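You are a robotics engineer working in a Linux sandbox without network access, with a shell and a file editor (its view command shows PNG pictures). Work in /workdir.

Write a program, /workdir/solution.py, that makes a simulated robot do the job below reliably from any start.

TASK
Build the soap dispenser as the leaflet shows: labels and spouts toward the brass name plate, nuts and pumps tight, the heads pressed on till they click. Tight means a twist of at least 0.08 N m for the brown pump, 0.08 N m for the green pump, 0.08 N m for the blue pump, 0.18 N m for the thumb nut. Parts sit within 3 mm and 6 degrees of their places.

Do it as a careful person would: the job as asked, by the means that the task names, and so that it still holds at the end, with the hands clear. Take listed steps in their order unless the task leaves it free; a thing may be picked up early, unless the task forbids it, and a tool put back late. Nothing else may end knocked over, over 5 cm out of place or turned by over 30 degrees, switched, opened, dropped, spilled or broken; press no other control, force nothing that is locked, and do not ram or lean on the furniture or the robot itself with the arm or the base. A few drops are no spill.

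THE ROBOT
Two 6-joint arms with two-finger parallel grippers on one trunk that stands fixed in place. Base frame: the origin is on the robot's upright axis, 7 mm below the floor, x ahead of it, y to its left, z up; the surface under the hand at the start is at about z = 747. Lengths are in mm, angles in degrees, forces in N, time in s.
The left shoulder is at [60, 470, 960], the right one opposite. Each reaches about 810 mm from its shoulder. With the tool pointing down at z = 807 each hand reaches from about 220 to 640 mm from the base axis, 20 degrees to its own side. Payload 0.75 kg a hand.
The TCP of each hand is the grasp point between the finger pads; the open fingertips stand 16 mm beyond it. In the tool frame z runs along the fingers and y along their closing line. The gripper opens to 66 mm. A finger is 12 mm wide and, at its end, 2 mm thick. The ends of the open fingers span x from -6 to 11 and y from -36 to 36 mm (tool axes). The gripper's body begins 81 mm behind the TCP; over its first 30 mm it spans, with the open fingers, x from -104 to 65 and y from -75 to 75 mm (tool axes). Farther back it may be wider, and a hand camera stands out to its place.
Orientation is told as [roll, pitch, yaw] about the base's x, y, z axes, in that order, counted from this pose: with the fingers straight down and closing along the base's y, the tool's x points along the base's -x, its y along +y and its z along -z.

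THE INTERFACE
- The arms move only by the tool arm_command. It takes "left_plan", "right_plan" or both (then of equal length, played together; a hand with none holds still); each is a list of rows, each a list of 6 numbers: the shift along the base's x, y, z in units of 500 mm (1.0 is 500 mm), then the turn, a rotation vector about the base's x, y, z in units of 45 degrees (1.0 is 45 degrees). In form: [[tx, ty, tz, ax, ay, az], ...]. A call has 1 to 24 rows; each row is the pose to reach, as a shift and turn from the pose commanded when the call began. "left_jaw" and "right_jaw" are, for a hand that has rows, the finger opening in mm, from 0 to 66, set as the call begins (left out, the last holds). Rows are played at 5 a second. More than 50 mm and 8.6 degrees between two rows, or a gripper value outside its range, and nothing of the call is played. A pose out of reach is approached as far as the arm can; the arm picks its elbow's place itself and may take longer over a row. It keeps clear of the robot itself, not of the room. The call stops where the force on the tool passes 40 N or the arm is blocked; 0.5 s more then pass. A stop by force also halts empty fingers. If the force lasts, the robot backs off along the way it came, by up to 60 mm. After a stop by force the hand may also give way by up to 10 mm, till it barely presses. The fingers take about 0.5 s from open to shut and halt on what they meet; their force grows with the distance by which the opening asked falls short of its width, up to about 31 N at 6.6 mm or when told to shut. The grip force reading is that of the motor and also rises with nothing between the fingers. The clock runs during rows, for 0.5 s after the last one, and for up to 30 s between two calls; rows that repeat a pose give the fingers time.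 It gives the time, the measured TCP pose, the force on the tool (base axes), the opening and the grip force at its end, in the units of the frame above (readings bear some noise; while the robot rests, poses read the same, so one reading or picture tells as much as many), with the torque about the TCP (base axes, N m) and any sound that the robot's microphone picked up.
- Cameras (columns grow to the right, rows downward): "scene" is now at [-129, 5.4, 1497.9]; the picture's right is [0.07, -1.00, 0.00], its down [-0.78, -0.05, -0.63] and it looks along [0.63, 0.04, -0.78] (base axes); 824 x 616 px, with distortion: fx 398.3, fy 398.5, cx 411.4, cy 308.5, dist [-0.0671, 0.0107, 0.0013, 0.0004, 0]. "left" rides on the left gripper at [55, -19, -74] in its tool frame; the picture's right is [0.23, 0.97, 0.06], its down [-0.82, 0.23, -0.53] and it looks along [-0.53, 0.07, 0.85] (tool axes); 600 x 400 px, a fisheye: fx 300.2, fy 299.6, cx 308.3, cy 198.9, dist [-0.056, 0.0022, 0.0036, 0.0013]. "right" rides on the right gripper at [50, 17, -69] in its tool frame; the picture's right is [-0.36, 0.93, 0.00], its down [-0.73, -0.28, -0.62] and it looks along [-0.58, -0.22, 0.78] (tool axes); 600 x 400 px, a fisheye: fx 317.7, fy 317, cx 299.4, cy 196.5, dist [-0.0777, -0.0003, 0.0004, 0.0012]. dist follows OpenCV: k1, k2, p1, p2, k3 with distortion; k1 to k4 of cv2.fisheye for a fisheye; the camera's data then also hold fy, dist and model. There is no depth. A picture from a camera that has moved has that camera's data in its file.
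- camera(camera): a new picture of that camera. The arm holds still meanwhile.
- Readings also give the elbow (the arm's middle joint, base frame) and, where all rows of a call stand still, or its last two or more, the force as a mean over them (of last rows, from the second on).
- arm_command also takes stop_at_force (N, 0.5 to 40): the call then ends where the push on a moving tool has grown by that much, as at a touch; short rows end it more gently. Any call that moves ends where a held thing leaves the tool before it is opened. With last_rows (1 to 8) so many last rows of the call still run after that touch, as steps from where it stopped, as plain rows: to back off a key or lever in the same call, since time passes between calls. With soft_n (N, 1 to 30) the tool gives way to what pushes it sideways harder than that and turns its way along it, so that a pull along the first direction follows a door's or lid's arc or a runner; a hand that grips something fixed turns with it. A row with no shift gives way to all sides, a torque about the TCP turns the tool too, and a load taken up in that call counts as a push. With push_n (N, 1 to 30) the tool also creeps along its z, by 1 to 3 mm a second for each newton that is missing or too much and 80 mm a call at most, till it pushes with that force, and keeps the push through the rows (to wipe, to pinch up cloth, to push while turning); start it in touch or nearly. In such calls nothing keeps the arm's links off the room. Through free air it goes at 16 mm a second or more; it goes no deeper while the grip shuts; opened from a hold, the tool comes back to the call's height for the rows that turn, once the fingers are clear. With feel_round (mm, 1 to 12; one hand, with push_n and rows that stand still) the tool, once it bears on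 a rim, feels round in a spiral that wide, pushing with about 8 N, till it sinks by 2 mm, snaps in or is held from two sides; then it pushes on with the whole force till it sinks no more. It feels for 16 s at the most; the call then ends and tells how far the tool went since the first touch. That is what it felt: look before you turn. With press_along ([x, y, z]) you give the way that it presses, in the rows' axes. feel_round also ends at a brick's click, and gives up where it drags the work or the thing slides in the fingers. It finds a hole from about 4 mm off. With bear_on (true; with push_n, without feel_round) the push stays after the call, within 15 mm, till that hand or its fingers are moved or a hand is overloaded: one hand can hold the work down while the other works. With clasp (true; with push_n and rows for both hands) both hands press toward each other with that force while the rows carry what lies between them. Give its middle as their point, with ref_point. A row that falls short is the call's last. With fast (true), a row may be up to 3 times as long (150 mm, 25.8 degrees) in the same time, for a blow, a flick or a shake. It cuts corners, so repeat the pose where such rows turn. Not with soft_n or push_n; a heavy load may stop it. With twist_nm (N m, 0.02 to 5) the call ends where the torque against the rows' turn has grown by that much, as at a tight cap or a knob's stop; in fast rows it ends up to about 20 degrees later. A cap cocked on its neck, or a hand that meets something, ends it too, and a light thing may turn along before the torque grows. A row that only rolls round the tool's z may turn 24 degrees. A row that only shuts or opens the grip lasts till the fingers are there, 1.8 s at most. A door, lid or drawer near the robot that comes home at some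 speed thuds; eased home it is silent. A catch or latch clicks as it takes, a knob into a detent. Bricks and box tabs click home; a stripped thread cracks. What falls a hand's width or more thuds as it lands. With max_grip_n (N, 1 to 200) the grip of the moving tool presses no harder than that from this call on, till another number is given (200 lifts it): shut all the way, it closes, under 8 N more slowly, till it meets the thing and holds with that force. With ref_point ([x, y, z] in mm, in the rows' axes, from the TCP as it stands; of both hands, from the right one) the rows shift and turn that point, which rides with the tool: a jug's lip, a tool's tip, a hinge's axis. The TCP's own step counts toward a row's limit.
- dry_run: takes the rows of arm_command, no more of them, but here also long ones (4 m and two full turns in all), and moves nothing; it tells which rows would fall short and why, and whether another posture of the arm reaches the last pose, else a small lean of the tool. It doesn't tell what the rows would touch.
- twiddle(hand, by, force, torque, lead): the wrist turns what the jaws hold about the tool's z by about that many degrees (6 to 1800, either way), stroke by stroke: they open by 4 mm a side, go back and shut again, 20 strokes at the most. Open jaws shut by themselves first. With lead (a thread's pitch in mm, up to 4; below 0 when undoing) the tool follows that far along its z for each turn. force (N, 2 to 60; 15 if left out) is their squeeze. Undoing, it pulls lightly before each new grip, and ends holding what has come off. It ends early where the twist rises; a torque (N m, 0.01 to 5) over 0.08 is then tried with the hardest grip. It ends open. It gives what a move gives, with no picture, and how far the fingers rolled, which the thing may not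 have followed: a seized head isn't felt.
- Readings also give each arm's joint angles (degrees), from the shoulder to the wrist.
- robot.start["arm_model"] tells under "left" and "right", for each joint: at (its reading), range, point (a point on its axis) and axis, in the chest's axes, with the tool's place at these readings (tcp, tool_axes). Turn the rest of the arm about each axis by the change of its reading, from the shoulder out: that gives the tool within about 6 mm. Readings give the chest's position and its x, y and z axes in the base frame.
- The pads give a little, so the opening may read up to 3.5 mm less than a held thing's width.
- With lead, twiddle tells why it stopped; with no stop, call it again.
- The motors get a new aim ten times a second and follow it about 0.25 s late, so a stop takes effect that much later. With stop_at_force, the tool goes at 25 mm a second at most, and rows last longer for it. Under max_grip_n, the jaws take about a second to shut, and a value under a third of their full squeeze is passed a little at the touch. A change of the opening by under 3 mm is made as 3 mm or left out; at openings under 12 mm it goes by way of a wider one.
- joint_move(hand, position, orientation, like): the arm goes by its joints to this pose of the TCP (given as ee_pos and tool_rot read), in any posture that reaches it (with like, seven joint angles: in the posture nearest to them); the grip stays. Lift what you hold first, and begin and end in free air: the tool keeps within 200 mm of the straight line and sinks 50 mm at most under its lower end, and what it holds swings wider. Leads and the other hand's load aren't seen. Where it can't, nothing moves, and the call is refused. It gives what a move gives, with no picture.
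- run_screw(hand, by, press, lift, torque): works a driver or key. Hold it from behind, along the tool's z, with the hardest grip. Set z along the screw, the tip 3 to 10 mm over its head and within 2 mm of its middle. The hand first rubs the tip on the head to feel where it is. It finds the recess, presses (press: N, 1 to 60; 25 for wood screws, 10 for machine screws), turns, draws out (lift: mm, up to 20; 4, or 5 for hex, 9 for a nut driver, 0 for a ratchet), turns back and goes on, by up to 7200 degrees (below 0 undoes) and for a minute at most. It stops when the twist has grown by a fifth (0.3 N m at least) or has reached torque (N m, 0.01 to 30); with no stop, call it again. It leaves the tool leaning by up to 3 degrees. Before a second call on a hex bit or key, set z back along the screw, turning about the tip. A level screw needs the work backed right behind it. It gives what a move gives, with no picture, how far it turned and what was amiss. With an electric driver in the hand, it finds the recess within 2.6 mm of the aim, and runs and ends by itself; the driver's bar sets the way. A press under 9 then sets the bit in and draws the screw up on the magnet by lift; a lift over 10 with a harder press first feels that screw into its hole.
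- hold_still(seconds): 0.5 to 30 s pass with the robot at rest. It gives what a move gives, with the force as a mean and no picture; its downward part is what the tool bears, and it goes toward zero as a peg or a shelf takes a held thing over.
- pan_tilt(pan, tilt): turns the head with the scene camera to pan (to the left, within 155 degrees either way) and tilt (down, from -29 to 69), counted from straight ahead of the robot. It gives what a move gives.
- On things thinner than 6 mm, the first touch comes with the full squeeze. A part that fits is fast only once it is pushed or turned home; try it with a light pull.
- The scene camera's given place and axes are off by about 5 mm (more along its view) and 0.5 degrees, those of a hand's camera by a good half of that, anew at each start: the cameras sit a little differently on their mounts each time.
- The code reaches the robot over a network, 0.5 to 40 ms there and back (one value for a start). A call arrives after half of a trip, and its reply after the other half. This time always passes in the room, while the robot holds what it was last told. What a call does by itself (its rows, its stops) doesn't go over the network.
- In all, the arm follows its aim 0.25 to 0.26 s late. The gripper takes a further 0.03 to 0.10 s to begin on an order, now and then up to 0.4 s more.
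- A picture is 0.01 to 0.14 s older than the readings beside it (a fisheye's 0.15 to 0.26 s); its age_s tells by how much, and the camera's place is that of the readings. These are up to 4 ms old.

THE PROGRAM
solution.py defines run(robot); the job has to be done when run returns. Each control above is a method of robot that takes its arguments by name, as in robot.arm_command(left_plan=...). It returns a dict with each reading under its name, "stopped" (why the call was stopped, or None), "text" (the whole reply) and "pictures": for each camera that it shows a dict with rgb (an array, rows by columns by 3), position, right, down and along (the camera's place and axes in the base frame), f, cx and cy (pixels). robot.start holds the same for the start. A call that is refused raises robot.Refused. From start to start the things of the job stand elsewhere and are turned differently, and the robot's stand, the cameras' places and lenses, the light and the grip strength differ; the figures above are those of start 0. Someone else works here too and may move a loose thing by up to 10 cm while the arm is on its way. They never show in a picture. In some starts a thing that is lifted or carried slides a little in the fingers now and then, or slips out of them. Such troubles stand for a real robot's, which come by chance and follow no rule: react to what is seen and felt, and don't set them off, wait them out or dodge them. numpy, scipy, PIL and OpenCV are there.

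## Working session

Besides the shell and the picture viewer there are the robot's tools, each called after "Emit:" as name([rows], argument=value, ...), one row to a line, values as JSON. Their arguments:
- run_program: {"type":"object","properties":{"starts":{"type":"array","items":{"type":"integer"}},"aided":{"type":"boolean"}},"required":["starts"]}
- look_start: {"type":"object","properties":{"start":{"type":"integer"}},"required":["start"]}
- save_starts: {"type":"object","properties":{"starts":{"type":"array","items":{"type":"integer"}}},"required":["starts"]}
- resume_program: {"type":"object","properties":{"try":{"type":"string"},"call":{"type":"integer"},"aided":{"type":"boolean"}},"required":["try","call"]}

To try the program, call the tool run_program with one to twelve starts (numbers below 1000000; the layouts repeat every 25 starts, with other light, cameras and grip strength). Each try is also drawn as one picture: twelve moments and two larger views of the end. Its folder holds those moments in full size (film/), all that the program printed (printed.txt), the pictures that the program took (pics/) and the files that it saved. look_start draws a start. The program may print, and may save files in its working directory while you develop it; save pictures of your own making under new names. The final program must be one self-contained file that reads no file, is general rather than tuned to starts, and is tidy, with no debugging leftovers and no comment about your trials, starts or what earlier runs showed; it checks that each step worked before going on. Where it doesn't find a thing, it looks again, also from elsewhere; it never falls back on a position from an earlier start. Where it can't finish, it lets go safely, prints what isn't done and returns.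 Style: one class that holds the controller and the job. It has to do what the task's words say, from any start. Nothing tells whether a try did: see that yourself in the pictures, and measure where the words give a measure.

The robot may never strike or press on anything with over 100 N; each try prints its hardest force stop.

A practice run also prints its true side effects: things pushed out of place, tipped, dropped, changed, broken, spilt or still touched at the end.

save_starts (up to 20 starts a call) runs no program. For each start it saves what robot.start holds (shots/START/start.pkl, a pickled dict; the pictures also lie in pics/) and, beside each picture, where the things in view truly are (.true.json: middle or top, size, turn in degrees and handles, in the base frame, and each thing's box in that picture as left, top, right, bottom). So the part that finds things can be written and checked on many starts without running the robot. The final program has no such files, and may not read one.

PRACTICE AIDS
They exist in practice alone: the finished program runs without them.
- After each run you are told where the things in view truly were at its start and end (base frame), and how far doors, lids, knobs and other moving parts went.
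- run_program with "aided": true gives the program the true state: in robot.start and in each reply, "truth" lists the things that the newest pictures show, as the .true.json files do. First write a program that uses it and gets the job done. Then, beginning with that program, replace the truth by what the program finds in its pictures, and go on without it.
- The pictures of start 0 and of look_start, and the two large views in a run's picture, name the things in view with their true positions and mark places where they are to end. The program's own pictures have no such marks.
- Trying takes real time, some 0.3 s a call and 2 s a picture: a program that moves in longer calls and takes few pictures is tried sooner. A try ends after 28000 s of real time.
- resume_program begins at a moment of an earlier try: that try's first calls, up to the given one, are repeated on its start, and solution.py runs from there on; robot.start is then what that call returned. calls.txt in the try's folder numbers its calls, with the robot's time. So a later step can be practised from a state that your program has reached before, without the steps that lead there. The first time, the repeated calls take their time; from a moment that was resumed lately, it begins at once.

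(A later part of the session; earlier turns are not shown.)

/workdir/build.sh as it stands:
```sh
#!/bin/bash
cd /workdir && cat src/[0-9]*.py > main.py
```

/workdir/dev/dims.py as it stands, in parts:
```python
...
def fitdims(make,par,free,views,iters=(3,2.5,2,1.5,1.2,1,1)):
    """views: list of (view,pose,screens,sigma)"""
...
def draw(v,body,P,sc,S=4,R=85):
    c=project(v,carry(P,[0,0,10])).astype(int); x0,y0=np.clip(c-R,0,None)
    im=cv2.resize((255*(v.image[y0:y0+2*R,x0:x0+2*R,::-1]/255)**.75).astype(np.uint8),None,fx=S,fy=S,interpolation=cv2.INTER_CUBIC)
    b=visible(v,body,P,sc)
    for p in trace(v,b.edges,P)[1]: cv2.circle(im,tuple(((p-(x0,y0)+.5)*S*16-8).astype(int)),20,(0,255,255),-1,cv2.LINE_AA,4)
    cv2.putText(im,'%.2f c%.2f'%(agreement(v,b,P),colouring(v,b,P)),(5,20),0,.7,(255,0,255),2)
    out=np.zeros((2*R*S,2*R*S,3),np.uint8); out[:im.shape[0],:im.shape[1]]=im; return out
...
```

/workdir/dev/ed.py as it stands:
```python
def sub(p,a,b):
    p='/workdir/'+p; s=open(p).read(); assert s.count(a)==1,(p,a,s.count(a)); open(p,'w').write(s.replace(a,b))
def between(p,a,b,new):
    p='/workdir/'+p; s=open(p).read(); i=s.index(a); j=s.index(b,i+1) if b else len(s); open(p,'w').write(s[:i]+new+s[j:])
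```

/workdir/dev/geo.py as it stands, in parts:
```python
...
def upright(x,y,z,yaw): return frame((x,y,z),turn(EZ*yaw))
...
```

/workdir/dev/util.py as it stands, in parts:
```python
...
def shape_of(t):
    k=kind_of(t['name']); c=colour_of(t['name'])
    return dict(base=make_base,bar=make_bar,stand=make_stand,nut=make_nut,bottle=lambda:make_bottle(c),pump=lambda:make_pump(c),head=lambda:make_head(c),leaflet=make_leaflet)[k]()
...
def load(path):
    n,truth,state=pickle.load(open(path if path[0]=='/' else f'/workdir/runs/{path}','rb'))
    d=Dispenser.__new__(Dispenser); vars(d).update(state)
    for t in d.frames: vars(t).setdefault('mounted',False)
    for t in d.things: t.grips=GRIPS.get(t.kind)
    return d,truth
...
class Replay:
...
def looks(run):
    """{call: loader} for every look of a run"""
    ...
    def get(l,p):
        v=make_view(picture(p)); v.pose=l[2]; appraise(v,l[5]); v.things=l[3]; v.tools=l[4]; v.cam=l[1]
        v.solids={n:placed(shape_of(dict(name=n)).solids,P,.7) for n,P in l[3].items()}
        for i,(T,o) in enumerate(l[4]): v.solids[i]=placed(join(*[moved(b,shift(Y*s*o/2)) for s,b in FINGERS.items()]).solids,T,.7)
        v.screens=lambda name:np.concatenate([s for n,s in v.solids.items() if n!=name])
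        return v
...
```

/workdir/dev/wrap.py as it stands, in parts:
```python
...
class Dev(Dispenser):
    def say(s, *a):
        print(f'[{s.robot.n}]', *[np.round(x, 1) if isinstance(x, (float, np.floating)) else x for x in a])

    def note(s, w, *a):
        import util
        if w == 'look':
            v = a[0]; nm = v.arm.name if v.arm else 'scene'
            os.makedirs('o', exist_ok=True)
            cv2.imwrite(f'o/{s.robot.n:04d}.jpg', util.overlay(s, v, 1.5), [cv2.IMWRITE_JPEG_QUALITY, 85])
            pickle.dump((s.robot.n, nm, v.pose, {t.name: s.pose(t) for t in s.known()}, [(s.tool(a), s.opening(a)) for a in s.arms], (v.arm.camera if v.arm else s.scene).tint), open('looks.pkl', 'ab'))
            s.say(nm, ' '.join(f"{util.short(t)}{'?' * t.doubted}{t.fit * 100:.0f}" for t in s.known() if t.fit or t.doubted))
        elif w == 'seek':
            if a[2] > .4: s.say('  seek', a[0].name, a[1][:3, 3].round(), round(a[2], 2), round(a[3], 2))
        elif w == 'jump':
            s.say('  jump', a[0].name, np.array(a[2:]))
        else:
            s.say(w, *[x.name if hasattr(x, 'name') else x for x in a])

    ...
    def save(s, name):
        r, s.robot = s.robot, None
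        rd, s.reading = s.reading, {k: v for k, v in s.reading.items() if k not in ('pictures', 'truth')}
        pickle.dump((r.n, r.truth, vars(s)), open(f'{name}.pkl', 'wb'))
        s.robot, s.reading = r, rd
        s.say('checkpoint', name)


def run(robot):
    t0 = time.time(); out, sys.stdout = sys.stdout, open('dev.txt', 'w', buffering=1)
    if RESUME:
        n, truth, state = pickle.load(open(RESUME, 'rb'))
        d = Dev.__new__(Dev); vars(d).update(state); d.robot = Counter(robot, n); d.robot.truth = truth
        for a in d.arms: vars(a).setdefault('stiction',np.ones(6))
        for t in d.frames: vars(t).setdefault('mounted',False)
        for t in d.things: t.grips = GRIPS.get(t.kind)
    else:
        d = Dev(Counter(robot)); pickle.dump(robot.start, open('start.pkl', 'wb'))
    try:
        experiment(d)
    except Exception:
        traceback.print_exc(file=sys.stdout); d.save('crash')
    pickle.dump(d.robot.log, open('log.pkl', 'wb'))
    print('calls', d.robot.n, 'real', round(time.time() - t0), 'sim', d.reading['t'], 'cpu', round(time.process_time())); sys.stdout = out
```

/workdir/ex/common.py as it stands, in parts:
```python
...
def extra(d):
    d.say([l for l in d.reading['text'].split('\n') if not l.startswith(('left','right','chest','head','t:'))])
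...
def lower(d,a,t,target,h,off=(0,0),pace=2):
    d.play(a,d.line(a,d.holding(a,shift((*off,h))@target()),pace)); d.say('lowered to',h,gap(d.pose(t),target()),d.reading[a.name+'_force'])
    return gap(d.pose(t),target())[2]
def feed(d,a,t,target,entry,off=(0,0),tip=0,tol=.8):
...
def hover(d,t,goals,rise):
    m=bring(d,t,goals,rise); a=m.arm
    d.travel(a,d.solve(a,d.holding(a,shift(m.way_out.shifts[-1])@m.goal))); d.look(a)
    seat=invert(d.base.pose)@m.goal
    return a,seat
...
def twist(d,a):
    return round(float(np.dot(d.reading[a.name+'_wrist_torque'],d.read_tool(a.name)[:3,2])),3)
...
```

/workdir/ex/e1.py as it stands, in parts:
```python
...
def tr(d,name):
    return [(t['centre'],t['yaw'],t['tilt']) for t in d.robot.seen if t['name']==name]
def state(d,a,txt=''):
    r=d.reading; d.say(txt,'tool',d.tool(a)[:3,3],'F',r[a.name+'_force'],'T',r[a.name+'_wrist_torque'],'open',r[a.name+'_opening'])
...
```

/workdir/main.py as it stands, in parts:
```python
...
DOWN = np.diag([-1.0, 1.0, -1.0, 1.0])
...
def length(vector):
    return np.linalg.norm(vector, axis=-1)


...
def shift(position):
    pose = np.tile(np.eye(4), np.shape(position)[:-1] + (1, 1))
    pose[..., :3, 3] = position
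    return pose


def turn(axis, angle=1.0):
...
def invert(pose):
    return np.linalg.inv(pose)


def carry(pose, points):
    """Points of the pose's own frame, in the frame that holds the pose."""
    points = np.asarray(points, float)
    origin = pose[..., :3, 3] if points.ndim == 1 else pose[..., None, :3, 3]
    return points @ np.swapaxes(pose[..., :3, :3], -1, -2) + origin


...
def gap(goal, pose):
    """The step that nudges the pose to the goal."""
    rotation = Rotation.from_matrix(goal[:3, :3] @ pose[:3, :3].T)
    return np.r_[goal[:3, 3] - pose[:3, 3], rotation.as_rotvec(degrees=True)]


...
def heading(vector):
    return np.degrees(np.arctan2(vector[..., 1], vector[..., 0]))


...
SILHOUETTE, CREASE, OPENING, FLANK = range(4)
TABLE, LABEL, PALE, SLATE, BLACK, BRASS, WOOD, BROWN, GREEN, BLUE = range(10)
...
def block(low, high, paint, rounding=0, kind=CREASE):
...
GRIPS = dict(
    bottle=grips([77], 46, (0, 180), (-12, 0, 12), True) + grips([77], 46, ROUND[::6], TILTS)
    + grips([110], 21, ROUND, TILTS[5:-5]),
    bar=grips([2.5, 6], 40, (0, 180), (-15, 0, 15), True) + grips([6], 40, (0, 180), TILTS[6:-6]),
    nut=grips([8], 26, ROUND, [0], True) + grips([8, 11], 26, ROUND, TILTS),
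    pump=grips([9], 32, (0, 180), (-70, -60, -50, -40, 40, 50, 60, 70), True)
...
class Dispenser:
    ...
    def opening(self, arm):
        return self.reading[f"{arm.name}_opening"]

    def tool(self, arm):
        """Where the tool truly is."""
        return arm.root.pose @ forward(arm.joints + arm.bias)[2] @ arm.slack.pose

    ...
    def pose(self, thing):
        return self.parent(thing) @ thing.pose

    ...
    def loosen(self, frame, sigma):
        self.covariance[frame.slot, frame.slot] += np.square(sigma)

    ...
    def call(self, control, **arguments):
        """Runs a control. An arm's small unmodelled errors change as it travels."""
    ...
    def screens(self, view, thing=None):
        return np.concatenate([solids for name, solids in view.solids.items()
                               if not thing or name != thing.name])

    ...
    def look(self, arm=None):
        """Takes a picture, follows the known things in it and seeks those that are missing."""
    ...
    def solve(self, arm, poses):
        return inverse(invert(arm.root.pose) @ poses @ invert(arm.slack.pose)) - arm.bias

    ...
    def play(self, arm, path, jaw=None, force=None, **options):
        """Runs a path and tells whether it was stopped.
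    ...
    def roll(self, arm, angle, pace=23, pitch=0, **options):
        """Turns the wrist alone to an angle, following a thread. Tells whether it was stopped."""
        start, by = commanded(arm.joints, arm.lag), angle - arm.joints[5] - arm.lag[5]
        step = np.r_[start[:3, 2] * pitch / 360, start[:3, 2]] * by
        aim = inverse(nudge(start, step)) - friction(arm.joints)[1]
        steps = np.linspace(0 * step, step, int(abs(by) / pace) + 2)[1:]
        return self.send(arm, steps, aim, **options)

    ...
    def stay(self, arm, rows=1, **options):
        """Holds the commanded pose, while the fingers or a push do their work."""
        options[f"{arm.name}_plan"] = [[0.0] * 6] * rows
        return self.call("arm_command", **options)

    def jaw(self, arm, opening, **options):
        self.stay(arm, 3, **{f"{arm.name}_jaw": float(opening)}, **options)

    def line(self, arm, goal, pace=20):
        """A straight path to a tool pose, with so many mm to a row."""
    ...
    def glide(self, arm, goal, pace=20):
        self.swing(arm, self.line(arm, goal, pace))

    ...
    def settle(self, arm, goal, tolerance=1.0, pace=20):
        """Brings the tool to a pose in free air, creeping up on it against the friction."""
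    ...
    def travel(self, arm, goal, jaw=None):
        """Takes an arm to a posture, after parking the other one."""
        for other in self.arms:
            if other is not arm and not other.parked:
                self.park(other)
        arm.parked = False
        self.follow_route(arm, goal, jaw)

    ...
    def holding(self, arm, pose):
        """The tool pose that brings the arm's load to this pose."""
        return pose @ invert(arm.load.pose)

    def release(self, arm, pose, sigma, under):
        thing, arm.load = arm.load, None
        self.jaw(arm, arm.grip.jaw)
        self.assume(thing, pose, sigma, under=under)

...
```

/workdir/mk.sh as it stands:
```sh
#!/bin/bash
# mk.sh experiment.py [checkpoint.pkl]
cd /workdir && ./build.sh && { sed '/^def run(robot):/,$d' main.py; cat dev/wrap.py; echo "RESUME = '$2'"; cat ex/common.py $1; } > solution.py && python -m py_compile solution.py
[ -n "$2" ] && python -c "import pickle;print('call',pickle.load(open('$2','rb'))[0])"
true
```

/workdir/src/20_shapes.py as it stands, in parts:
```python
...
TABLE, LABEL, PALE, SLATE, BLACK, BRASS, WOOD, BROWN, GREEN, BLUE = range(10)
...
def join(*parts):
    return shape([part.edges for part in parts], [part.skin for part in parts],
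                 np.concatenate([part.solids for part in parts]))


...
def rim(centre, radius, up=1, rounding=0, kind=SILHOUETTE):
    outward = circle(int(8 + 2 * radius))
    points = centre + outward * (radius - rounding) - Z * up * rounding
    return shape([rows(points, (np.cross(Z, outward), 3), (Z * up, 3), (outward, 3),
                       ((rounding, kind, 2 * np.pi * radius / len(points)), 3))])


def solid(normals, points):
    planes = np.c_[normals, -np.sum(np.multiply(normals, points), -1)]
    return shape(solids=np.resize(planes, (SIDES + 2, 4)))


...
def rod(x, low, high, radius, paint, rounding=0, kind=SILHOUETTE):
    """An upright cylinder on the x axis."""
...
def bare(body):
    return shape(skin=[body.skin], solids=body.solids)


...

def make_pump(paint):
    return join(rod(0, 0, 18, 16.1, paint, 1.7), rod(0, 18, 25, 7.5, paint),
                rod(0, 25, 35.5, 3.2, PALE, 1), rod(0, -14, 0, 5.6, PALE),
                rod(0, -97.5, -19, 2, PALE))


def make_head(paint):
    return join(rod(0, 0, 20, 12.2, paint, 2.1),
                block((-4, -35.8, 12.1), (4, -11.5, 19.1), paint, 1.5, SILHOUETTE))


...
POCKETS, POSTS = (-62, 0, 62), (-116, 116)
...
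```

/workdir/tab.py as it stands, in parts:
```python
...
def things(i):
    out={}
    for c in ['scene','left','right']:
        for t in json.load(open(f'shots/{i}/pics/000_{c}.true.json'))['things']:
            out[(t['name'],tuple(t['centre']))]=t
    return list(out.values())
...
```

View /workdir/v/a.png

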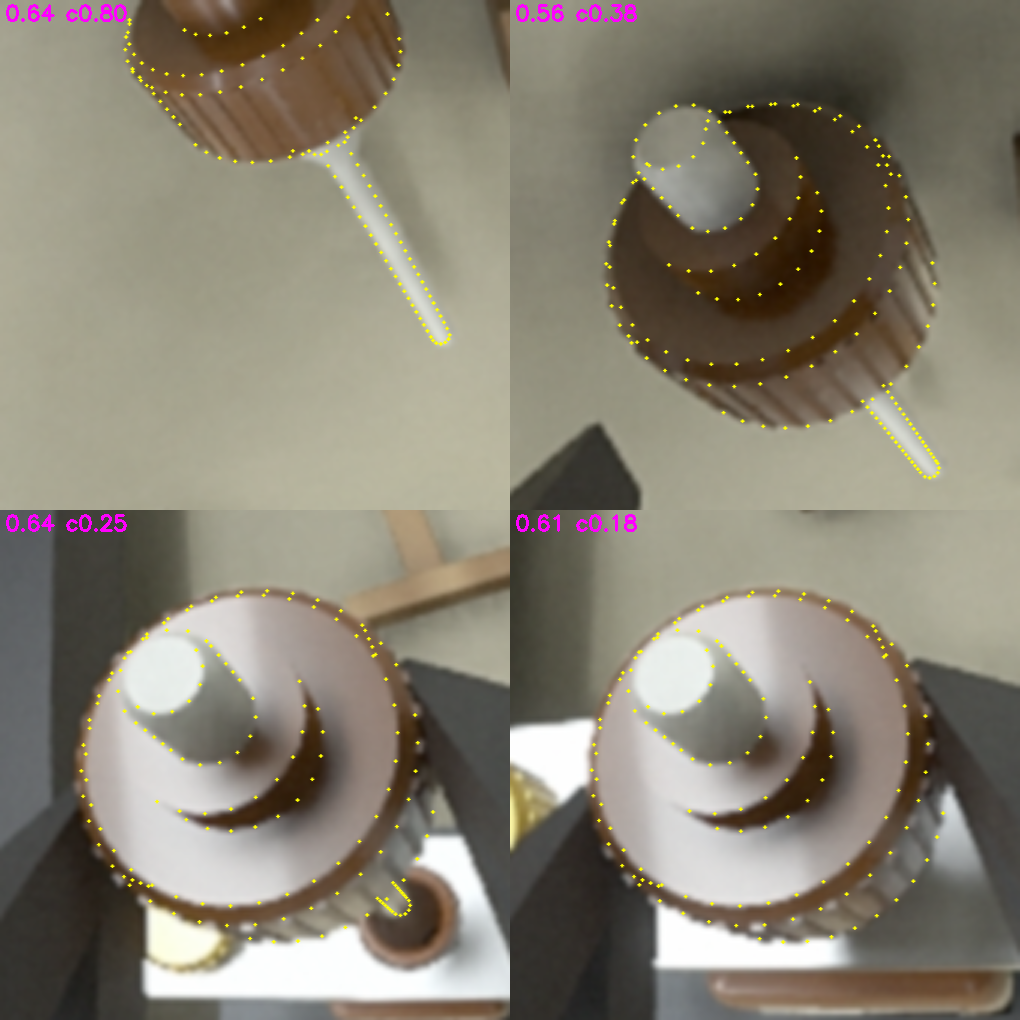

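```bash
cd /workdir && cat > e <<'E'
#!/bin/bash
cd /workdir; PYTHONPATH=dev:$PYTHONPATH python -c "from ed import *
exec(open('/dev/stdin').read())"
E
chmod +x e; ./e <<'E'
between('src/20_shapes.py','def make_pump(paint):','def make_head','''def make_pump(paint):
    return join(rod(0, 0, 18, 16, paint, 2.5), bare(rod(0, 18, 25, 8, paint)),
                rod(0, 25, 35.7, 4, PALE, 1.5), rod(0, -14, 0, 5.6, PALE),
                rod(0, -98, -19, 2, PALE),
                *[crease(*ring) for ring in ((18, 14.5), (18, 8), (25, 8), (35.7, 3))])


''')
sub('src/20_shapes.py','def solid(normals','''def crease(height, radius):
    """The near side of a circular crease, which counts little from afar."""
    ring = rim(Z * height, radius, -1)
    ring.edges[:, 14] /= 3
    return ring


def solid(normals''')
sub('dev/wrap.py',"        for t in d.things: t.grips = GRIPS.get(t.kind)","        import util\n        for t in d.things: t.grips, t.shape = GRIPS.get(t.kind), util.shape_of(vars(t))")
sub('dev/util.py',"    for t in d.things: t.grips=GRIPS.get(t.kind)","    for t in d.things: t.grips, t.shape = GRIPS.get(t.kind), shape_of(vars(t))")
E
cat dev/ed.py; grep -n -A12 "def make_pump" src/20_shapes.py
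cat > ex/e10.py <<'E'
def experiment(d):
    i=0; nm='brown'; a=d.arms[1]
    t=d.pumps[i]; b=d.bottles[i]
    seat=shift((POCKETS[i],0,120))@turn(Z,heading((invert(d.base.pose)@d.pose(t))[:3,0]))
    target=lambda: shift(carry(b.pose,Z*108)-carry(d.base.pose,seat[:3,3]))@d.base.pose@seat
    feed(d,a,t,target,112,tip=-98,tol=2.5); d.say(tr(d,nm+' pump'),tr(d,nm+' bottle'))
    d.glide(a,d.holding(a,shift(Z*70)@target()),8); d.look(a)
    feed(d,a,t,target,28,tol=1.2); d.say(tr(d,nm+' pump'),tr(d,nm+' bottle'),gap(t.pose,invert(a.grip.pose)))
    for h in (19,13):
        lower(d,a,t,target,h); d.look(a); d.say('then',gap(d.pose(t),target()),tr(d,nm+' pump'),tr(d,nm+' bottle'))
    T=d.tool(a)
    d.release(a,target()@shift(Z*12),(1,1,1,2,2,.1),d.base); d.look(a); d.say('released',gap(d.pose(t),target()),tr(d,nm+' pump'),tr(d,nm+' bottle'))
    d.glide(a,T@shift(-60*Z)); d.look(a);d.say('released',gap(d.pose(t),target()),tr(d,nm+' pump'),tr(d,nm+' bottle'))
    a=d.arms[0]
    G=target()@shift(Z*(12+9+11+50))@turn(Z,np.arange(0,360,5.))@DOWN; Q=d.solve(a,G); k=abs(Q[:,5]+160).argmin()
    d.travel(a,Q[k],48); d.look(a)
    h=12
    d.settle(a,upright(d,a,target(),h+9+20),1.5,8); d.look(a); d.save('pump_rest')
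    for k in range(9):
        d.settle(a,upright(d,a,target(),h+9),1,3)
        d.jaw(a,0)
        d.say('  shut',gap(d.tool(a),upright(d,a,target(),h+9)),twist(d,a),d.opening(a))
        if abs(d.opening(a)-31)>3: return
        q=a.joints[5]
        st=d.roll(a,160,14,pitch=3,twist_nm=0.08)
        d.say('fwd',st,a.joints[5],gap(d.tool(a),upright(d,a,target(),h+9)),int(1000*twist(d,a)),d.opening(a),d.reading['left_force'])
        if st and h<5: break
        d.jaw(a,46)
        d.roll(a,-160)
        d.loosen(t,(.3,.3,3,1,1,0))
        d.look(a); h=gap(d.pose(t),target())[2]; d.say('  h',gap(d.pose(t),target()),tr(d,nm+' pump'),tr(d,nm+' bottle'),tr(d,'dispenser base'))
    d.save('pump_snug')
E
./mk.sh ex/e10.py /workdir/runs/027_start0/pump_hover.pkl
```

```text
def sub(p,a,b):
    p='/workdir/'+p; s=open(p).read(); assert s.count(a)==1,(p,a,s.count(a)); open(p,'w').write(s.replace(a,b))
def between(p,a,b,new):
    p='/workdir/'+p; s=open(p).read(); i=s.index(a); j=s.index(b,i+1) if b else len(s); open(p,'w').write(s[:i]+new+s[j:])
178:def make_pump(paint):
179-    return join(rod(0, 0, 18, 16, paint, 2.5), bare(rod(0, 18, 25, 8, paint)),
180-                rod(0, 25, 35.7, 4, PALE, 1.5), rod(0, -14, 0, 5.6, PALE),
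181-                rod(0, -98, -19, 2, PALE),
182-                *[crease(*ring) for ring in ((18, 14.5), (18, 8), (25, 8), (35.7, 3))])
183-
184-
185-def make_head(paint):
186-    return join(rod(0, 0, 20, 12.2, paint, 2.1),
187-                block((-4, -35.8, 12.1), (4, -11.5, 19.1), paint, 1.5, SILHOUETTE))
188-
189-
190-def make_nut():
call 475
```

Emit:
resume_program(try="027_start0", call=475, aided=true)

```text
start 0: the program ran to its end; ended at 709 s after 49 calls; force stops 0; side effects: ds pump brown is still touched; picture: runs/028_start0/film.png
truly, at the start (base frame, mm): dispenser base middle [348.0, 108.0, 808.0], turned -5.0 degrees; brown bottle middle [417.0, 459.0, 808.0], turned 147.0 degrees; green bottle middle [421.0, 290.0, 808.0], turned -147.0 degrees; blue bottle middle [572.0, 447.0, 808.0], turned -36.0 degrees; lock bar middle [282.0, 335.0, 764.0], turned 100.0 degrees; brown pump middle [465.0, -198.0, 763.0], turned -68.0 degrees; brown pump head middle [305.0, -47.0, 757.0], turned -154.0 degrees; green pump middle [419.0, -451.0, 763.0], turned -59.0 degrees; green pump head middle [502.0, -112.0, 757.0], turned 89.0 degrees; blue pump middle [446.0, 5.0, 763.0], turned -32.0 degrees; blue pump head middle [374.0, -153.0, 757.0], turned -75.0 degrees; thumb nut middle [256.0, -210.0, 755.0], turned -4.0 degrees; thumb nut middle [597.0, -96.0, 755.0], turned -38.0 degrees; pump stand middle [560.0, -246.0, 802.0], turned -70.0 degrees; bar rest middle [284.0, 331.0, 754.0], turned -79.0 degrees; leaflet middle [654.0, 155.0, 879.0], turned -82.0 degrees
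truly, at the end (base frame, mm): dispenser base middle [347.0, 109.0, 808.0], turned -5.0 degrees; brown bottle middle [286.0, 115.0, 820.0], turned -4.0 degrees; green bottle middle [347.0, 109.0, 820.0], turned -5.0 degrees; blue bottle middle [409.0, 103.0, 820.0], turned -5.0 degrees; lock bar middle [347.0, 111.0, 857.0], turned 175.0 degrees; brown pump middle [286.0, 115.0, 836.0], turned -70.0 degrees; brown pump head middle [305.0, -47.0, 757.0], turned -154.0 degrees; green pump middle [419.0, -451.0, 763.0], turned -59.0 degrees; green pump head middle [502.0, -112.0, 757.0], turned 89.0 degrees; blue pump middle [446.0, 5.0, 763.0], turned -32.0 degrees; blue pump head middle [374.0, -153.0, 757.0], turned -75.0 degrees; thumb nut middle [232.0, 120.0, 868.0], turned -116.0 degrees; thumb nut middle [597.0, -96.0, 755.0], turned -38.0 degrees; bar rest middle [283.0, 331.0, 754.0], turned -79.0 degrees; leaflet middle [654.0, 155.0, 879.0], turned -82.0 degrees
```

```bash
cd /workdir && cat runs/028_start0/dev.txt
```

```text
[477] right lf:90 base:67 bar:88 rB:72 rP:54 rH:75 1N:47
[479] right lf:90 base:65 bar:91 rB:74 rP:57 rH:72 1N:37
[481] right lf:90 base:72 bar:89 rB:72 rP:56 rH:72
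[481] fed [-0.2  1.2 22. ] [ 1.6 -0.4  7.7] [1.5 0.5 4.6] [ 0.01  0.44 -0.44] [1.3  1.27 0.9  0.74 0.66 1.26]
[481] [([288.0, 115.0, 954.0], -71.0, 1)] [([286.0, 114.0, 820.0], -5.0, 0)]
[483] right lf:91 base:71 bar:79 rB:69 rP:59 rH:64
[486] right base:74 bar:76 rP:56 rH:66 1N:92
[488] right base:75 bar:58 rP:59 1N:87
[490] right base:77 bar:77 rP:58 1N:93
[490] fed [-0.8 -0.5 20.8] [-1.8 -0.7  9. ] [-0.6 -0.5  3.3] [-0.29  0.05  0.11] [1.39 1.08 0.77 0.66 0.62 1.12]
[490] [([286.0, 114.0, 867.0], -71.0, 0)] [([286.0, 114.0, 820.0], -5.0, 0)] [ 1.08  0.05 -0.11  0.63 -0.4  -0.76]
[491] lowered to 19 [ 0.13 -1.09 18.27 -0.01  0.31  0.01] [1.5, 2.0, 2.2]
[492] right base:73 bar:78 rB:75 rP:61 1N:88
[492] then [ 0.09 -1.29 18.84  0.02  0.35 -0.03] [([286.0, 114.0, 854.0], -71.0, 1)] [([286.0, 114.0, 820.0], -5.0, 0)]
[493] lowered to 13 [ 0.18 -0.46 12.84  0.18  0.11 -0.09] [1.9, 1.1, 2.4]
[494] right base:74 bar:85 rB:68 rP:57 1N:90
[494] then [ 0.77 -0.79 12.71  0.22  0.1  -0.18] [([286.0, 114.0, 848.0], -71.0, 1)] [([286.0, 114.0, 820.0], -5.0, 0)]
[496] right base:71 bar:92 rB:70 rP:59 1N:88
[496] released [ 0.98 -0.77  8.89  0.41 -0.08 -0.04] [([286.0, 114.0, 842.0], -71.0, 0)] [([286.0, 114.0, 820.0], -5.0, 0)]
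[498] right lf:54 base:61 bar:72 rB:76 gB:78 bB:83 rP:68 rH:66 1N:86
[498] released [ 0.92 -0.68  8.64  0.27 -0.04 -0.04] [([286.0, 114.0, 842.0], -71.0, 0)] [([286.0, 114.0, 820.0], -5.0, 0)]
[503] left lf:92 base:70 bar:80 gB:82 bB:85 rP:79 1N:68
[506] left lf:92 base:69 bar:72 rB:87 gB:76 bB:85 rP:73 1N:91
[506] checkpoint pump_rest
[508]   shut [ 0.45 -0.11 -2.5   0.2   0.26 -0.  ] 0.1 30.4
[509] fwd False 160.1 [-0.69  1.24 -4.72 -0.23  0.56 -0.  ] -89 30.4 [-1.4, 1.0, 3.1]
[512] left lf:93 base:66 bar:78 rB:87 gB:73 bB:84 rP:62 1N:90
[512]   h [ 0.5  -0.36  5.52 -0.5   0.01 -0.06] [([286.0, 115.0, 840.0], -29.0, 0)] [([286.0, 115.0, 820.0], -7.0, 0)] [([348.0, 109.0, 808.0], -5.0, 0)]
[515]   shut [-0.12 -0.48  0.44  0.    0.13 -0.  ] -0.1 30.4
[516] fwd False 159.6 [-0.46  0.17 -0.22  0.19 -0.01 -0.  ] -42 30.4 [0.3, -0.4, -2.7]
[519] left base:65 bar:78 rB:87 gB:79 bB:84 rP:67
[519]   h [ 0.26 -0.44  2.38 -0.76  0.4  -0.05] [([286.0, 115.0, 837.0], 11.0, 0)] [([286.0, 115.0, 820.0], -6.0, 0)] [([347.0, 109.0, 808.0], -5.0, 0)]
[523]   shut [-0.99  0.7  -1.39  0.62  0.2  -0.  ] 0.1 30.8
[524] arm_command stopped: stopped in row 7 (left hand): the torque grew by the amount asked; the commanded pose is now the measured one
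[524] fwd True -75.3 [-1.17  0.78 -2.34  0.49 -0.43 -0.  ] 101 30.8 [-1.0, 2.2, 1.2]
[524] checkpoint pump_snug
calls 524 real 78 sim 709.4 cpu 8
```

```bash
cd /workdir && cat > ex/e11.py <<'E'
def experiment(d):
    a=d.arms[0]; t=d.pumps[0]
    def rep(w): d.say(w,round(a.joints[5],1),'lag',str(round(a.lag[5],2)),'tw',int(1000*twist(d,a)),d.opening(a),tr(d,'brown pump'),tr(d,'brown bottle'),tr(d,'dispenser base'))
    for k in range(30):
        d.roll(a,a.joints[5]+a.lag[5]+2,2.1); rep('step')
        if k%6==5:
            for j in range(2): d.stay(a,6); rep('   stay')
            d.call('hold_still',seconds=2); rep('   hold'); extra(d)
    d.jaw(a,46); rep('open')
    for k in range(5):
        d.roll(a,a.joints[5]+a.lag[5]+2,2.1); rep('free')
    for k in range(5):
        d.roll(a,a.joints[5]+a.lag[5]-2,2.1); rep('back')
E
./mk.sh ex/e11.py /workdir/runs/028_start0/pump_snug.pkl
```

```text
call 524
```

Emit:
resume_program(try="028_start0", call=524, aided=true)

```text
start 0: the program ran to its end; ended at 778 s after 56 calls; force stops 0; side effects: none; picture: runs/029_start0/film.png
truly, at the start (base frame, mm): dispenser base middle [348.0, 108.0, 808.0], turned -5.0 degrees; brown bottle middle [417.0, 459.0, 808.0], turned 147.0 degrees; green bottle middle [421.0, 290.0, 808.0], turned -147.0 degrees; blue bottle middle [572.0, 447.0, 808.0], turned -36.0 degrees; lock bar middle [282.0, 335.0, 764.0], turned 100.0 degrees; brown pump middle [465.0, -198.0, 763.0], turned -68.0 degrees; brown pump head middle [305.0, -47.0, 757.0], turned -154.0 degrees; green pump middle [419.0, -451.0, 763.0], turned -59.0 degrees; green pump head middle [502.0, -112.0, 757.0], turned 89.0 degrees; blue pump middle [446.0, 5.0, 763.0], turned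 -32.0 degrees; blue pump head middle [374.0, -153.0, 757.0], turned -75.0 degrees; thumb nut middle [256.0, -210.0, 755.0], turned -4.0 degrees; thumb nut middle [597.0, -96.0, 755.0], turned -38.0 degrees; pump stand middle [560.0, -246.0, 802.0], turned -70.0 degrees; bar rest middle [284.0, 331.0, 754.0], turned -79.0 degrees; leaflet middle [654.0, 155.0, 879.0], turned -82.0 degrees
truly, at the end (base frame, mm): dispenser base middle [348.0, 109.0, 808.0], turned -5.0 degrees; brown bottle middle [286.0, 114.0, 820.0], turned -5.0 degrees; green bottle middle [347.0, 109.0, 820.0], turned -5.0 degrees; blue bottle middle [409.0, 103.0, 820.0], turned -5.0 degrees; lock bar middle [347.0, 110.0, 857.0], turned 175.0 degrees; brown pump middle [286.0, 114.0, 836.0], turned -71.0 degrees; brown pump head middle [305.0, -47.0, 757.0], turned -154.0 degrees; green pump middle [419.0, -451.0, 763.0], turned -59.0 degrees; green pump head middle [502.0, -112.0, 757.0], turned 89.0 degrees; blue pump middle [446.0, 5.0, 763.0], turned -32.0 degrees; blue pump head middle [374.0, -153.0, 757.0], turned -75.0 degrees; thumb nut middle [232.0, 120.0, 868.0], turned -116.0 degrees; thumb nut middle [597.0, -96.0, 755.0], turned -38.0 degrees; bar rest middle [283.0, 331.0, 754.0], turned -79.0 degrees; leaflet middle [654.0, 155.0, 879.0], turned -82.0 degrees
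```

```bash
cd /workdir && cat runs/029_start0/dev.txt | sed 's/\.0\b//g'
```

```text
[525] step -74.2 lag 0.85 tw -41 30.8 [([285, 115, 836], -71, 0)] [([285, 115, 820], -5, 0)] [([347, 109, 808], -5, 0)]
[526] step -72.5 lag 1.14 tw -31 30.8 [([285, 115, 836], -73, 0)] [([285, 115, 820], -7, 0)] [([347, 109, 808], -5, 0)]
[527] step -71.3 lag 2.03 tw -191 30.8 [([286, 115, 836], -74, 0)] [([286, 115, 820], -8, 0)] [([347, 109, 808], -5, 0)]
[528] step -69.1 lag 1.76 tw -160 30.6 [([286, 115, 836], -74, 0)] [([286, 115, 820], -8, 0)] [([347, 109, 808], -5, 0)]
[529] step -66.6 lag 1.25 tw -110 30.1 [([286, 115, 836], -74, 0)] [([286, 115, 820], -8, 0)] [([347, 109, 808], -5, 0)]
[530] step -64.6 lag 1.25 tw -99 30.1 [([286, 115, 836], -74, 0)] [([286, 115, 820], -8, 0)] [([347, 109, 808], -5, 0)]
[531]    stay -64.5 lag 1.25 tw -109 30.1 [([286, 115, 836], -74, 0)] [([286, 115, 820], -8, 0)] [([347, 109, 808], -5, 0)]
[532]    stay -64.5 lag 1.25 tw -119 30.1 [([286, 115, 836], -74, 0)] [([286, 115, 820], -8, 0)] [([347, 109, 808], -5, 0)]
[533]    hold -64.5 lag 1.25 tw -59 30.1 [([286, 115, 836], -74, 0)] [([286, 115, 820], -8, 0)] [([347, 109, 808], -5, 0)]
[533] []
[534] step -63.1 lag 1.9 tw -162 29.9 [([286, 115, 836], -74, 0)] [([286, 115, 820], -8, 0)] [([347, 109, 808], -5, 0)]
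[535] step -61.6 lag 2.42 tw -239 29.9 [([286, 115, 836], -74, 0)] [([286, 115, 820], -8, 0)] [([347, 109, 808], -5, 0)]
[536] step -60 lag 2.81 tw -369 29.9 [([286, 115, 836], -74, 0)] [([286, 115, 820], -8, 0)] [([347, 109, 808], -5, 0)]
[537] step -58.3 lag 3.07 tw -421 29.9 [([286, 115, 836], -74, 0)] [([286, 115, 820], -8, 0)] [([347, 109, 808], -5, 0)]
[538] step -56.2 lag 3.03 tw -458 30.1 [([286, 115, 836], -74, 0)] [([286, 115, 820], -8, 0)] [([347, 109, 808], -5, 0)]
[539] step -55.2 lag 4.02 tw -632 30.3 [([286, 115, 836], -74, 0)] [([286, 115, 820], -8, 0)] [([347, 109, 808], -5, 0)]
[540]    stay -55.2 lag 4.02 tw -572 30.3 [([286, 115, 836], -74, 0)] [([286, 115, 820], -8, 0)] [([347, 109, 808], -5, 0)]
[541]    stay -55.2 lag 4.02 tw -582 30.3 [([286, 115, 836], -74, 0)] [([286, 115, 820], -8, 0)] [([347, 109, 808], -5, 0)]
[542]    hold -55.2 lag 4.02 tw -592 30.3 [([286, 115, 836], -74, 0)] [([286, 115, 820], -8, 0)] [([347, 109, 808], -5, 0)]
[542] []
[543] step -52.3 lag 3.1 tw -356 30.4 [([286, 115, 836], -74, 0)] [([286, 115, 820], -8, 0)] [([347, 109, 808], -5, 0)]
[544] step -50.3 lag 3.06 tw -490 30.4 [([286, 115, 836], -74, 0)] [([286, 115, 820], -8, 0)] [([347, 109, 808], -5, 0)]
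[545] step -48 lag 2.8 tw -416 30.6 [([286, 115, 836], -74, 0)] [([286, 115, 820], -8, 0)] [([347, 109, 808], -5, 0)]
[546] step -44.6 lag 1.4 tw -235 30.3 [([286, 115, 836], -74, 1)] [([286, 115, 820], -8, 1)] [([347, 109, 808], -5, 0)]
[547] step -42.9 lag 1.66 tw -206 29.9 [([286, 115, 836], -74, 1)] [([286, 115, 820], -8, 1)] [([347, 109, 808], -5, 0)]
[548] step -40.7 lag 1.45 tw -226 29.8 [([286, 115, 836], -74, 1)] [([286, 115, 820], -8, 1)] [([347, 109, 808], -5, 0)]
[549]    stay -40.7 lag 1.45 tw -197 29.8 [([286, 115, 836], -74, 1)] [([286, 115, 820], -8, 1)] [([347, 109, 808], -5, 0)]
[550]    stay -40.6 lag 1.45 tw -248 29.8 [([286, 115, 836], -74, 1)] [([286, 115, 820], -8, 1)] [([347, 109, 808], -5, 0)]
[551]    hold -40.6 lag 1.45 tw -208 29.8 [([286, 115, 836], -74, 1)] [([286, 115, 820], -8, 1)] [([347, 109, 808], -5, 0)]
[551] []
[552] step -39.2 lag 2.14 tw -315 29.6 [([286, 115, 836], -74, 1)] [([286, 115, 820], -8, 1)] [([347, 109, 808], -5, 0)]
[553] step -37.6 lag 2.48 tw -292 29.6 [([286, 114, 836], -74, 1)] [([286, 115, 820], -8, 1)] [([347, 109, 808], -5, 0)]
[554] step -35.5 lag 2.37 tw -341 29.6 [([286, 114, 836], -74, 1)] [([286, 115, 820], -8, 1)] [([347, 109, 808], -5, 0)]
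[555] step -33.6 lag 2.51 tw -380 29.6 [([286, 114, 837], -74, 1)] [([286, 115, 820], -8, 1)] [([347, 109, 808], -5, 0)]
[556] step -32 lag 2.91 tw -392 29.6 [([286, 114, 837], -74, 1)] [([286, 114, 820], -8, 1)] [([347, 109, 808], -5, 0)]
[557] step -29 lag 1.85 tw -303 29.1 [([286, 114, 837], -74, 1)] [([286, 114, 820], -8, 1)] [([347, 109, 808], -5, 0)]
[558]    stay -28.9 lag 1.85 tw -311 29.1 [([286, 114, 837], -74, 1)] [([286, 114, 820], -8, 1)] [([347, 109, 808], -5, 0)]
[559]    stay -28.9 lag 1.85 tw -263 29.1 [([286, 114, 837], -74, 1)] [([286, 114, 820], -8, 1)] [([347, 109, 808], -5, 0)]
[560]    hold -28.9 lag 1.85 tw -234 29.1 [([286, 114, 837], -74, 1)] [([286, 114, 820], -8, 1)] [([347, 109, 808], -5, 0)]
[560] []
[561] step -27.2 lag 2.14 tw -328 28.7 [([286, 114, 837], -74, 1)] [([286, 114, 820], -8, 1)] [([347, 109, 808], -5, 0)]
[562] step -25.3 lag 2.27 tw -232 28.4 [([286, 114, 837], -74, 1)] [([286, 114, 820], -8, 1)] [([347, 109, 808], -5, 0)]
[563] step -22.1 lag 1.05 tw -141 27.5 [([286, 113, 837], -73, 1)] [([286, 114, 820], -8, 1)] [([347, 109, 808], -5, 0)]
[564] step -20.7 lag 1.72 tw -240 27.2 [([286, 113, 837], -73, 2)] [([286, 113, 821], -8, 2)] [([347, 109, 808], -5, 1)]
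[565] step -18.4 lag 1.35 tw -218 26.9 [([286, 112, 837], -74, 2)] [([286, 113, 821], -8, 2)] [([347, 108, 808], -5, 1)]
[566] step -17.2 lag 2.19 tw -363 26.7 [([286, 112, 837], -74, 2)] [([286, 113, 821], -8, 2)] [([347, 108, 808], -5, 1)]
[567]    stay -17.1 lag 2.19 tw -346 26.7 [([286, 112, 837], -74, 2)] [([286, 113, 821], -8, 2)] [([347, 108, 808], -5, 1)]
[568]    stay -17.1 lag 2.19 tw -355 26.7 [([286, 112, 837], -74, 2)] [([286, 113, 821], -8, 2)] [([347, 108, 808], -5, 1)]
[569]    hold -16.8 lag 2.19 tw -285 26.5 [([286, 112, 837], -74, 2)] [([286, 113, 821], -8, 2)] [([348, 108, 808], -5, 1)]
[569] []
[570] open -16.9 lag 2.19 tw -22 45.6 [([286, 114, 836], -71, 0)] [([286, 114, 820], -5, 0)] [([348, 109, 808], -5, 0)]
[571] free -13.5 lag 0.77 tw -53 45.6 [([286, 114, 836], -71, 0)] [([286, 114, 820], -5, 0)] [([348, 109, 808], -5, 0)]
[572] free -11.1 lag 0.38 tw 42 45.6 [([286, 114, 836], -71, 0)] [([286, 114, 820], -5, 0)] [([348, 109, 808], -5, 0)]
[573] free -9.4 lag 0.62 tw -65 45.6 [([286, 114, 836], -71, 0)] [([286, 114, 820], -5, 0)] [([348, 109, 808], -5, 0)]
[574] free -7.2 lag 0.43 tw 15 45.6 [([286, 114, 836], -71, 0)] [([286, 114, 820], -5, 0)] [([348, 109, 808], -5, 0)]
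[575] free -5.2 lag 0.48 tw 9 45.6 [([286, 114, 836], -71, 0)] [([286, 114, 820], -5, 0)] [([348, 109, 808], -5, 0)]
[576] back -7 lag 0.24 tw 8 45.6 [([286, 114, 836], -71, 0)] [([286, 114, 820], -5, 0)] [([348, 109, 808], -5, 0)]
[577] back -8.7 lag -0.01 tw 57 45.6 [([286, 114, 836], -71, 0)] [([286, 114, 820], -5, 0)] [([348, 109, 808], -5, 0)]
[578] back -10.6 lag -0.17 tw 47 45.6 [([286, 114, 836], -71, 0)] [([286, 114, 820], -5, 0)] [([348, 109, 808], -5, 0)]
[579] back -12.9 lag 0.17 tw 47 45.6 [([286, 114, 836], -71, 0)] [([286, 114, 820], -5, 0)] [([348, 109, 808], -5, 0)]
[580] back -14.9 lag 0.12 tw 56 45.6 [([286, 114, 836], -71, 0)] [([286, 114, 820], -5, 0)] [([348, 109, 808], -5, 0)]
calls 580 real 96 sim 777.6 cpu 1
```

```bash
cd /workdir && cat > ex/e12.py <<'E'
def experiment(d):
    a=d.arms[0]; p=d.pumps[0]; t=d.heads[0]; nm='brown pump head'
    d.jaw(a,46); d.glide(a,shift(Z*60)@d.tool(a),10); d.loosen(p,(.3,.3,2,1,1,0)); d.look(a)
    a,seat=hover(d,t,d.base.pose@shift((-62,0,147))[None],60)
    target=lambda: shift(carry(p.pose,Z*25)-carry(d.base.pose,seat[:3,3]))@d.base.pose@seat
    d.say(gap(target(),d.base.pose@seat)); d.save('head_hover')
    feed(d,a,t,target,10.7,tol=.6); d.say(tr(d,nm),tr(d,'brown pump'),gap(t.pose,invert(a.grip.pose)))
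    lower(d,a,t,target,8); d.look(a); d.say('then',gap(d.pose(t),target()),tr(d,nm),tr(d,'brown pump'))
    d.save('head_on')
    for F in (5,10,15,20,25,30,35):
        q=d.line(a,d.holding(a,shift(Z*gap(d.pose(t),target())[2])@target()))
        d.play(a,[q[-1]]*3,force=-Z*F); d.look(a); d.say('F',F,d.reading[a.name+'_force'],gap(d.pose(t),target()),tr(d,nm),tr(d,'brown pump')); extra(d)
    d.play(a,[a.joints]*2,force=0*Z); state(d,a)
    d.release(a,d.pose(t),(1,1,1,1,1,2),d.base); d.glide(a,shift(Z*30)@d.tool(a),10); d.look(a); d.say('then',gap(d.pose(t),target()),tr(d,nm),tr(d,'brown pump'))
E
./mk.sh ex/e12.py /workdir/runs/028_start0/pump_snug.pkl
```

```text
call 524
```

Emit:
resume_program(try="028_start0", call=524, aided=true)

```text
start 0: the program ran to its end; ended at 763 s after 46 calls; force stops 0; side effects: none; picture: runs/030_start0/film.png
truly, at the start (base frame, mm): dispenser base middle [348.0, 108.0, 808.0], turned -5.0 degrees; brown bottle middle [417.0, 459.0, 808.0], turned 147.0 degrees; green bottle middle [421.0, 290.0, 808.0], turned -147.0 degrees; blue bottle middle [572.0, 447.0, 808.0], turned -36.0 degrees; lock bar middle [282.0, 335.0, 764.0], turned 100.0 degrees; brown pump middle [465.0, -198.0, 763.0], turned -68.0 degrees; brown pump head middle [305.0, -47.0, 757.0], turned -154.0 degrees; green pump middle [419.0, -451.0, 763.0], turned -59.0 degrees; green pump head middle [502.0, -112.0, 757.0], turned 89.0 degrees; blue pump middle [446.0, 5.0, 763.0], turned -32.0 degrees; blue pump head middle [374.0, -153.0, 757.0], turned -75.0 degrees; thumb nut middle [256.0, -210.0, 755.0], turned -4.0 degrees; thumb nut middle [597.0, -96.0, 755.0], turned -38.0 degrees; pump stand middle [560.0,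 -246.0, 802.0], turned -70.0 degrees; bar rest middle [284.0, 331.0, 754.0], turned -79.0 degrees; leaflet middle [654.0, 155.0, 879.0], turned -82.0 degrees
truly, at the end (base frame, mm): dispenser base middle [347.0, 109.0, 808.0], turned -5.0 degrees; brown bottle middle [286.0, 115.0, 820.0], turned -6.0 degrees; green bottle middle [347.0, 109.0, 820.0], turned -5.0 degrees; blue bottle middle [409.0, 103.0, 820.0], turned -5.0 degrees; lock bar middle [347.0, 111.0, 857.0], turned 175.0 degrees; brown pump middle [286.0, 115.0, 836.0], turned -71.0 degrees; brown pump head middle [284.0, 104.0, 903.0], turned -7.0 degrees; green pump middle [419.0, -451.0, 763.0], turned -59.0 degrees; green pump head middle [502.0, -112.0, 757.0], turned 89.0 degrees; blue pump middle [446.0, 5.0, 763.0], turned -32.0 degrees; blue pump head middle [374.0, -153.0, 757.0], turned -75.0 degrees; thumb nut middle [232.0, 120.0, 868.0], turned -116.0 degrees; thumb nut middle [597.0, -96.0, 755.0], turned -38.0 degrees; bar rest middle [283.0, 331.0, 754.0], turned -79.0 degrees; leaflet middle [654.0, 155.0, 879.0], turned -82.0 degrees
```

```bash
cd /workdir && cat runs/030_start0/dev.txt | sed 's/\.0\b//g'
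```

```text
[527] left lf:89 base:60 st:64 bar:78 gB:81 bB:81 rP:76 bP:56 rH:69 bH:79 1N:92
[527] direct brown head left 1.6 [-64.11  73.85  31.32  -0.69  75.07  -2.42] [ -57.     28.23   84.45   -1.24   67.81 -144.73]
[530] left base:68 st:56 bP:68 rH:74 bH:76
[533] left st:21 bP:65 rH:62 bH:61
[537] gripped brown head 24 [ 0.05  0.35  0.08  0.13 -0.26  0.12]
[542] left lf:90 base:63 bar:78 rB:70 gB:82 bB:86 rP:75 rH:69 1N:66
[542] [ 0.28 -0.11  0.07  0.    0.    0.  ]
[542] checkpoint head_hover
[544] left lf:89 base:59 bar:69 rB:83 gB:83 bB:88 rP:68 rH:70 1N:86
[546] left lf:91 base:60 bar:72 rB:79 gB:82 bB:87 rP:70 rH:69 1N:90
[548] left lf:90 base:59 bar:71 rB:84 gB:82 bB:86 rP:66 rH:69 1N:88
[550] left lf:90 base:60 bar:73 rB:85 gB:80 bB:87 rP:65 rH:67 1N:91
[550] fed [ 0.6 -1.8 21.5] [ 0.5  0.8 11.4] [0.6 0.4 5.2] [-0.   0.5  1.3] [ 0.11 -0.13  0.01] [1.4  1.   0.78 1.42 0.72 0.76]
[550] [([284, 104, 914], -6, 4)] [([286, 115, 836], -70, 0)] [ 2.63 -0.16 -2.54  0.13  3.53 -0.98]
[551] lowered to 8 [-0.14 -0.79  8.48 -0.26  0.29 -0.09] [-0.4, 0.6, 7.6]
[552] left lf:90 base:61 bar:77 rB:87 gB:82 bB:85 rP:72 rH:64 1N:91
[552] then [-0.12 -0.6   8.1  -0.31  0.41 -0.15] [([284, 103, 910], -6, 3)] [([286, 115, 836], -70, 0)]
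[552] checkpoint head_on
[554] left lf:91 base:59 bar:74 rB:86 gB:83 bB:85 rP:71 rH:65 1N:91
[554] F 5 [2.9, -5.2, 6.7] [ 0.11 -0.78  7.27 -0.47  0.33 -0.17] [([285, 103, 910], -6, 3)] [([286, 115, 836], -70, 0)]
[554] []
[556] left lf:91 base:59 bar:76 rB:87 gB:82 bB:86 rP:73 rH:64 1N:91
[556] F 10 [1.1, -2.5, 8.7] [-0.44 -0.48  6.17 -0.44  0.3  -0.16] [([284, 103, 909], -6, 4)] [([286, 115, 836], -70, 0)]
[556] []
[558] left lf:91 base:59 bar:77 rB:87 gB:82 bB:85 rP:76 rH:65 1N:91
[558] F 15 [-1.7, 1, 12] [-0.37 -0.46  4.48 -0.45  0.29 -0.18] [([284, 103, 907], -6, 3)] [([285, 115, 836], -70, 0)]
[558] []
[560] left lf:91 base:61 bar:75 rB:86 gB:83 bB:85 rP:79 rH:65 1N:90
[560] F 20 [-1.2, 2.2, 17] [-0.32 -0.31  3.06 -0.42  0.25 -0.27] [([284, 104, 906], -6, 3)] [([285, 115, 836], -70, 0)]
[560] []
[561] heard: snap
[562] left lf:92 base:65 bar:78 rB:82 gB:82 bB:87 rP:81 rH:68 1N:88
[562] F 25 [1.9, -3.8, 18.9] [-0.37  0.13 -0.85 -0.23  0.31 -0.35] [([284, 104, 903], -6, 3)] [([285, 116, 836], -70, 0)]
[562] ['heard: snap']
[564]   jump brown head [24.08 -0.28 -0.11  4.17 -1.85  1.38 -0.54]
[564] left lf:91 base:61 bar:77 rB:86 gB:84 bB:87 rP:80 rH:61 1N:83
[564] F 30 [2.4, -4.2, 22.9] [-0.6   0.39 -1.37 -2.39  1.87 -0.82] [([284, 104, 903], -6, 0)] [([285, 116, 836], -70, 0)]
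[564] []
[566]   jump brown head [65.77  0.17 -0.62  4.21 -1.48 -0.83 -0.22]
[566] left lf:91 base:59 bar:79 rB:85 gB:83 bB:88 rP:66 rH:62 1N:87
[566] F 35 [-2.2, 4.8, 25.8] [-1.28  0.03 -1.15 -2.69  0.09 -0.19] [([282, 104, 903], -6, 1)] [([284, 116, 836], -70, 1)]
[566] []
[567]  t 759.9 F [4.2, -7.1, 4.5] T [0.16, 0.16, 0.02] open 23.8
[570] left lf:91 base:57 bar:75 rB:84 gB:82 bB:86 rP:76 rH:69 1N:88
[570] then [-0.   -0.39 -0.87 -2.57  0.57 -1.47] [([284, 104, 903], -7, 0)] [([286, 115, 836], -71, 0)]
calls 570 real 81 sim 762.8 cpu 11
```

```bash
cd /workdir && cat > dev/t20.py <<'E'
from dims import *
L=looks('030_start0'); nm='brown head'
V=[]
for c in (530,533,542,548,570):
    v=L[c](); P=v.things[nm]
    if c in(542,548):
        g=[g for g in GRIPS['head'] if g.final]; P=min([v.tools[0][0]@invert(x.pose) for x in g],key=lambda Q:length(gap(Q,P)))
    else: P=shift(P[:3,3])@turn(Z,heading(P[:3,0]))
    V.append((v,P,v.screens(nm),np.array([1,1,1,.3,.3,1])))
def make(r=12.2,top=20,ro=2.1,ch=10.3,w=4,tip=35.8,lo=12.1,hi=19.1,low=0,paint=BROWN):
    return join(rod(0,low,top,r,paint,ro),crease(top,ch),block((-w,-tip,lo),(w,-11.5,hi),paint,1.5,SILHOUETTE))
par=dict(r=12.2,top=20,ro=2.1,ch=10.3,w=4,tip=35.8,lo=12.1,hi=19.1,low=0)
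par,poses=fitdims(make,par,['r','ro','ch','w','tip','lo','hi','low'],V,(2,2,1.5,1.5,1.2,1,1,1))
for v,P in zip(V,poses): print(gap(P,v[1]))
ims=[draw(v[0],make(**par),P,v[2],3,90) for v,P in zip(V,poses)]; ims.append(ims[0]*0)
cv2.imwrite('/workdir/v/a.png',np.vstack([np.hstack(ims[:3]),np.hstack(ims[3:])]))
E
python dev/t20.py
```

```text
{'r': (12.74, 0.06), 'ro': (3.49, 0.36), 'ch': (11.08, 0.12), 'w': (3.89, 0.04), 'tip': (36.24, 0.16), 'lo': (12.93, 0.5), 'hi': (20.72, 0.3), 'low': (0.71, 0.32)}
[-0.18  0.03 -0.36 -0.03 -0.    0.17]
[ 0.19 -0.55 -1.11 -0.06 -0.19  0.04]
[-0.19 -0.73  1.02  0.02 -0.31  0.68]
[-0.17 -1.    1.23 -0.02 -0.4   0.76]
[ 0.13  1.32 -0.99 -0.09  0.17 -0.29]
```

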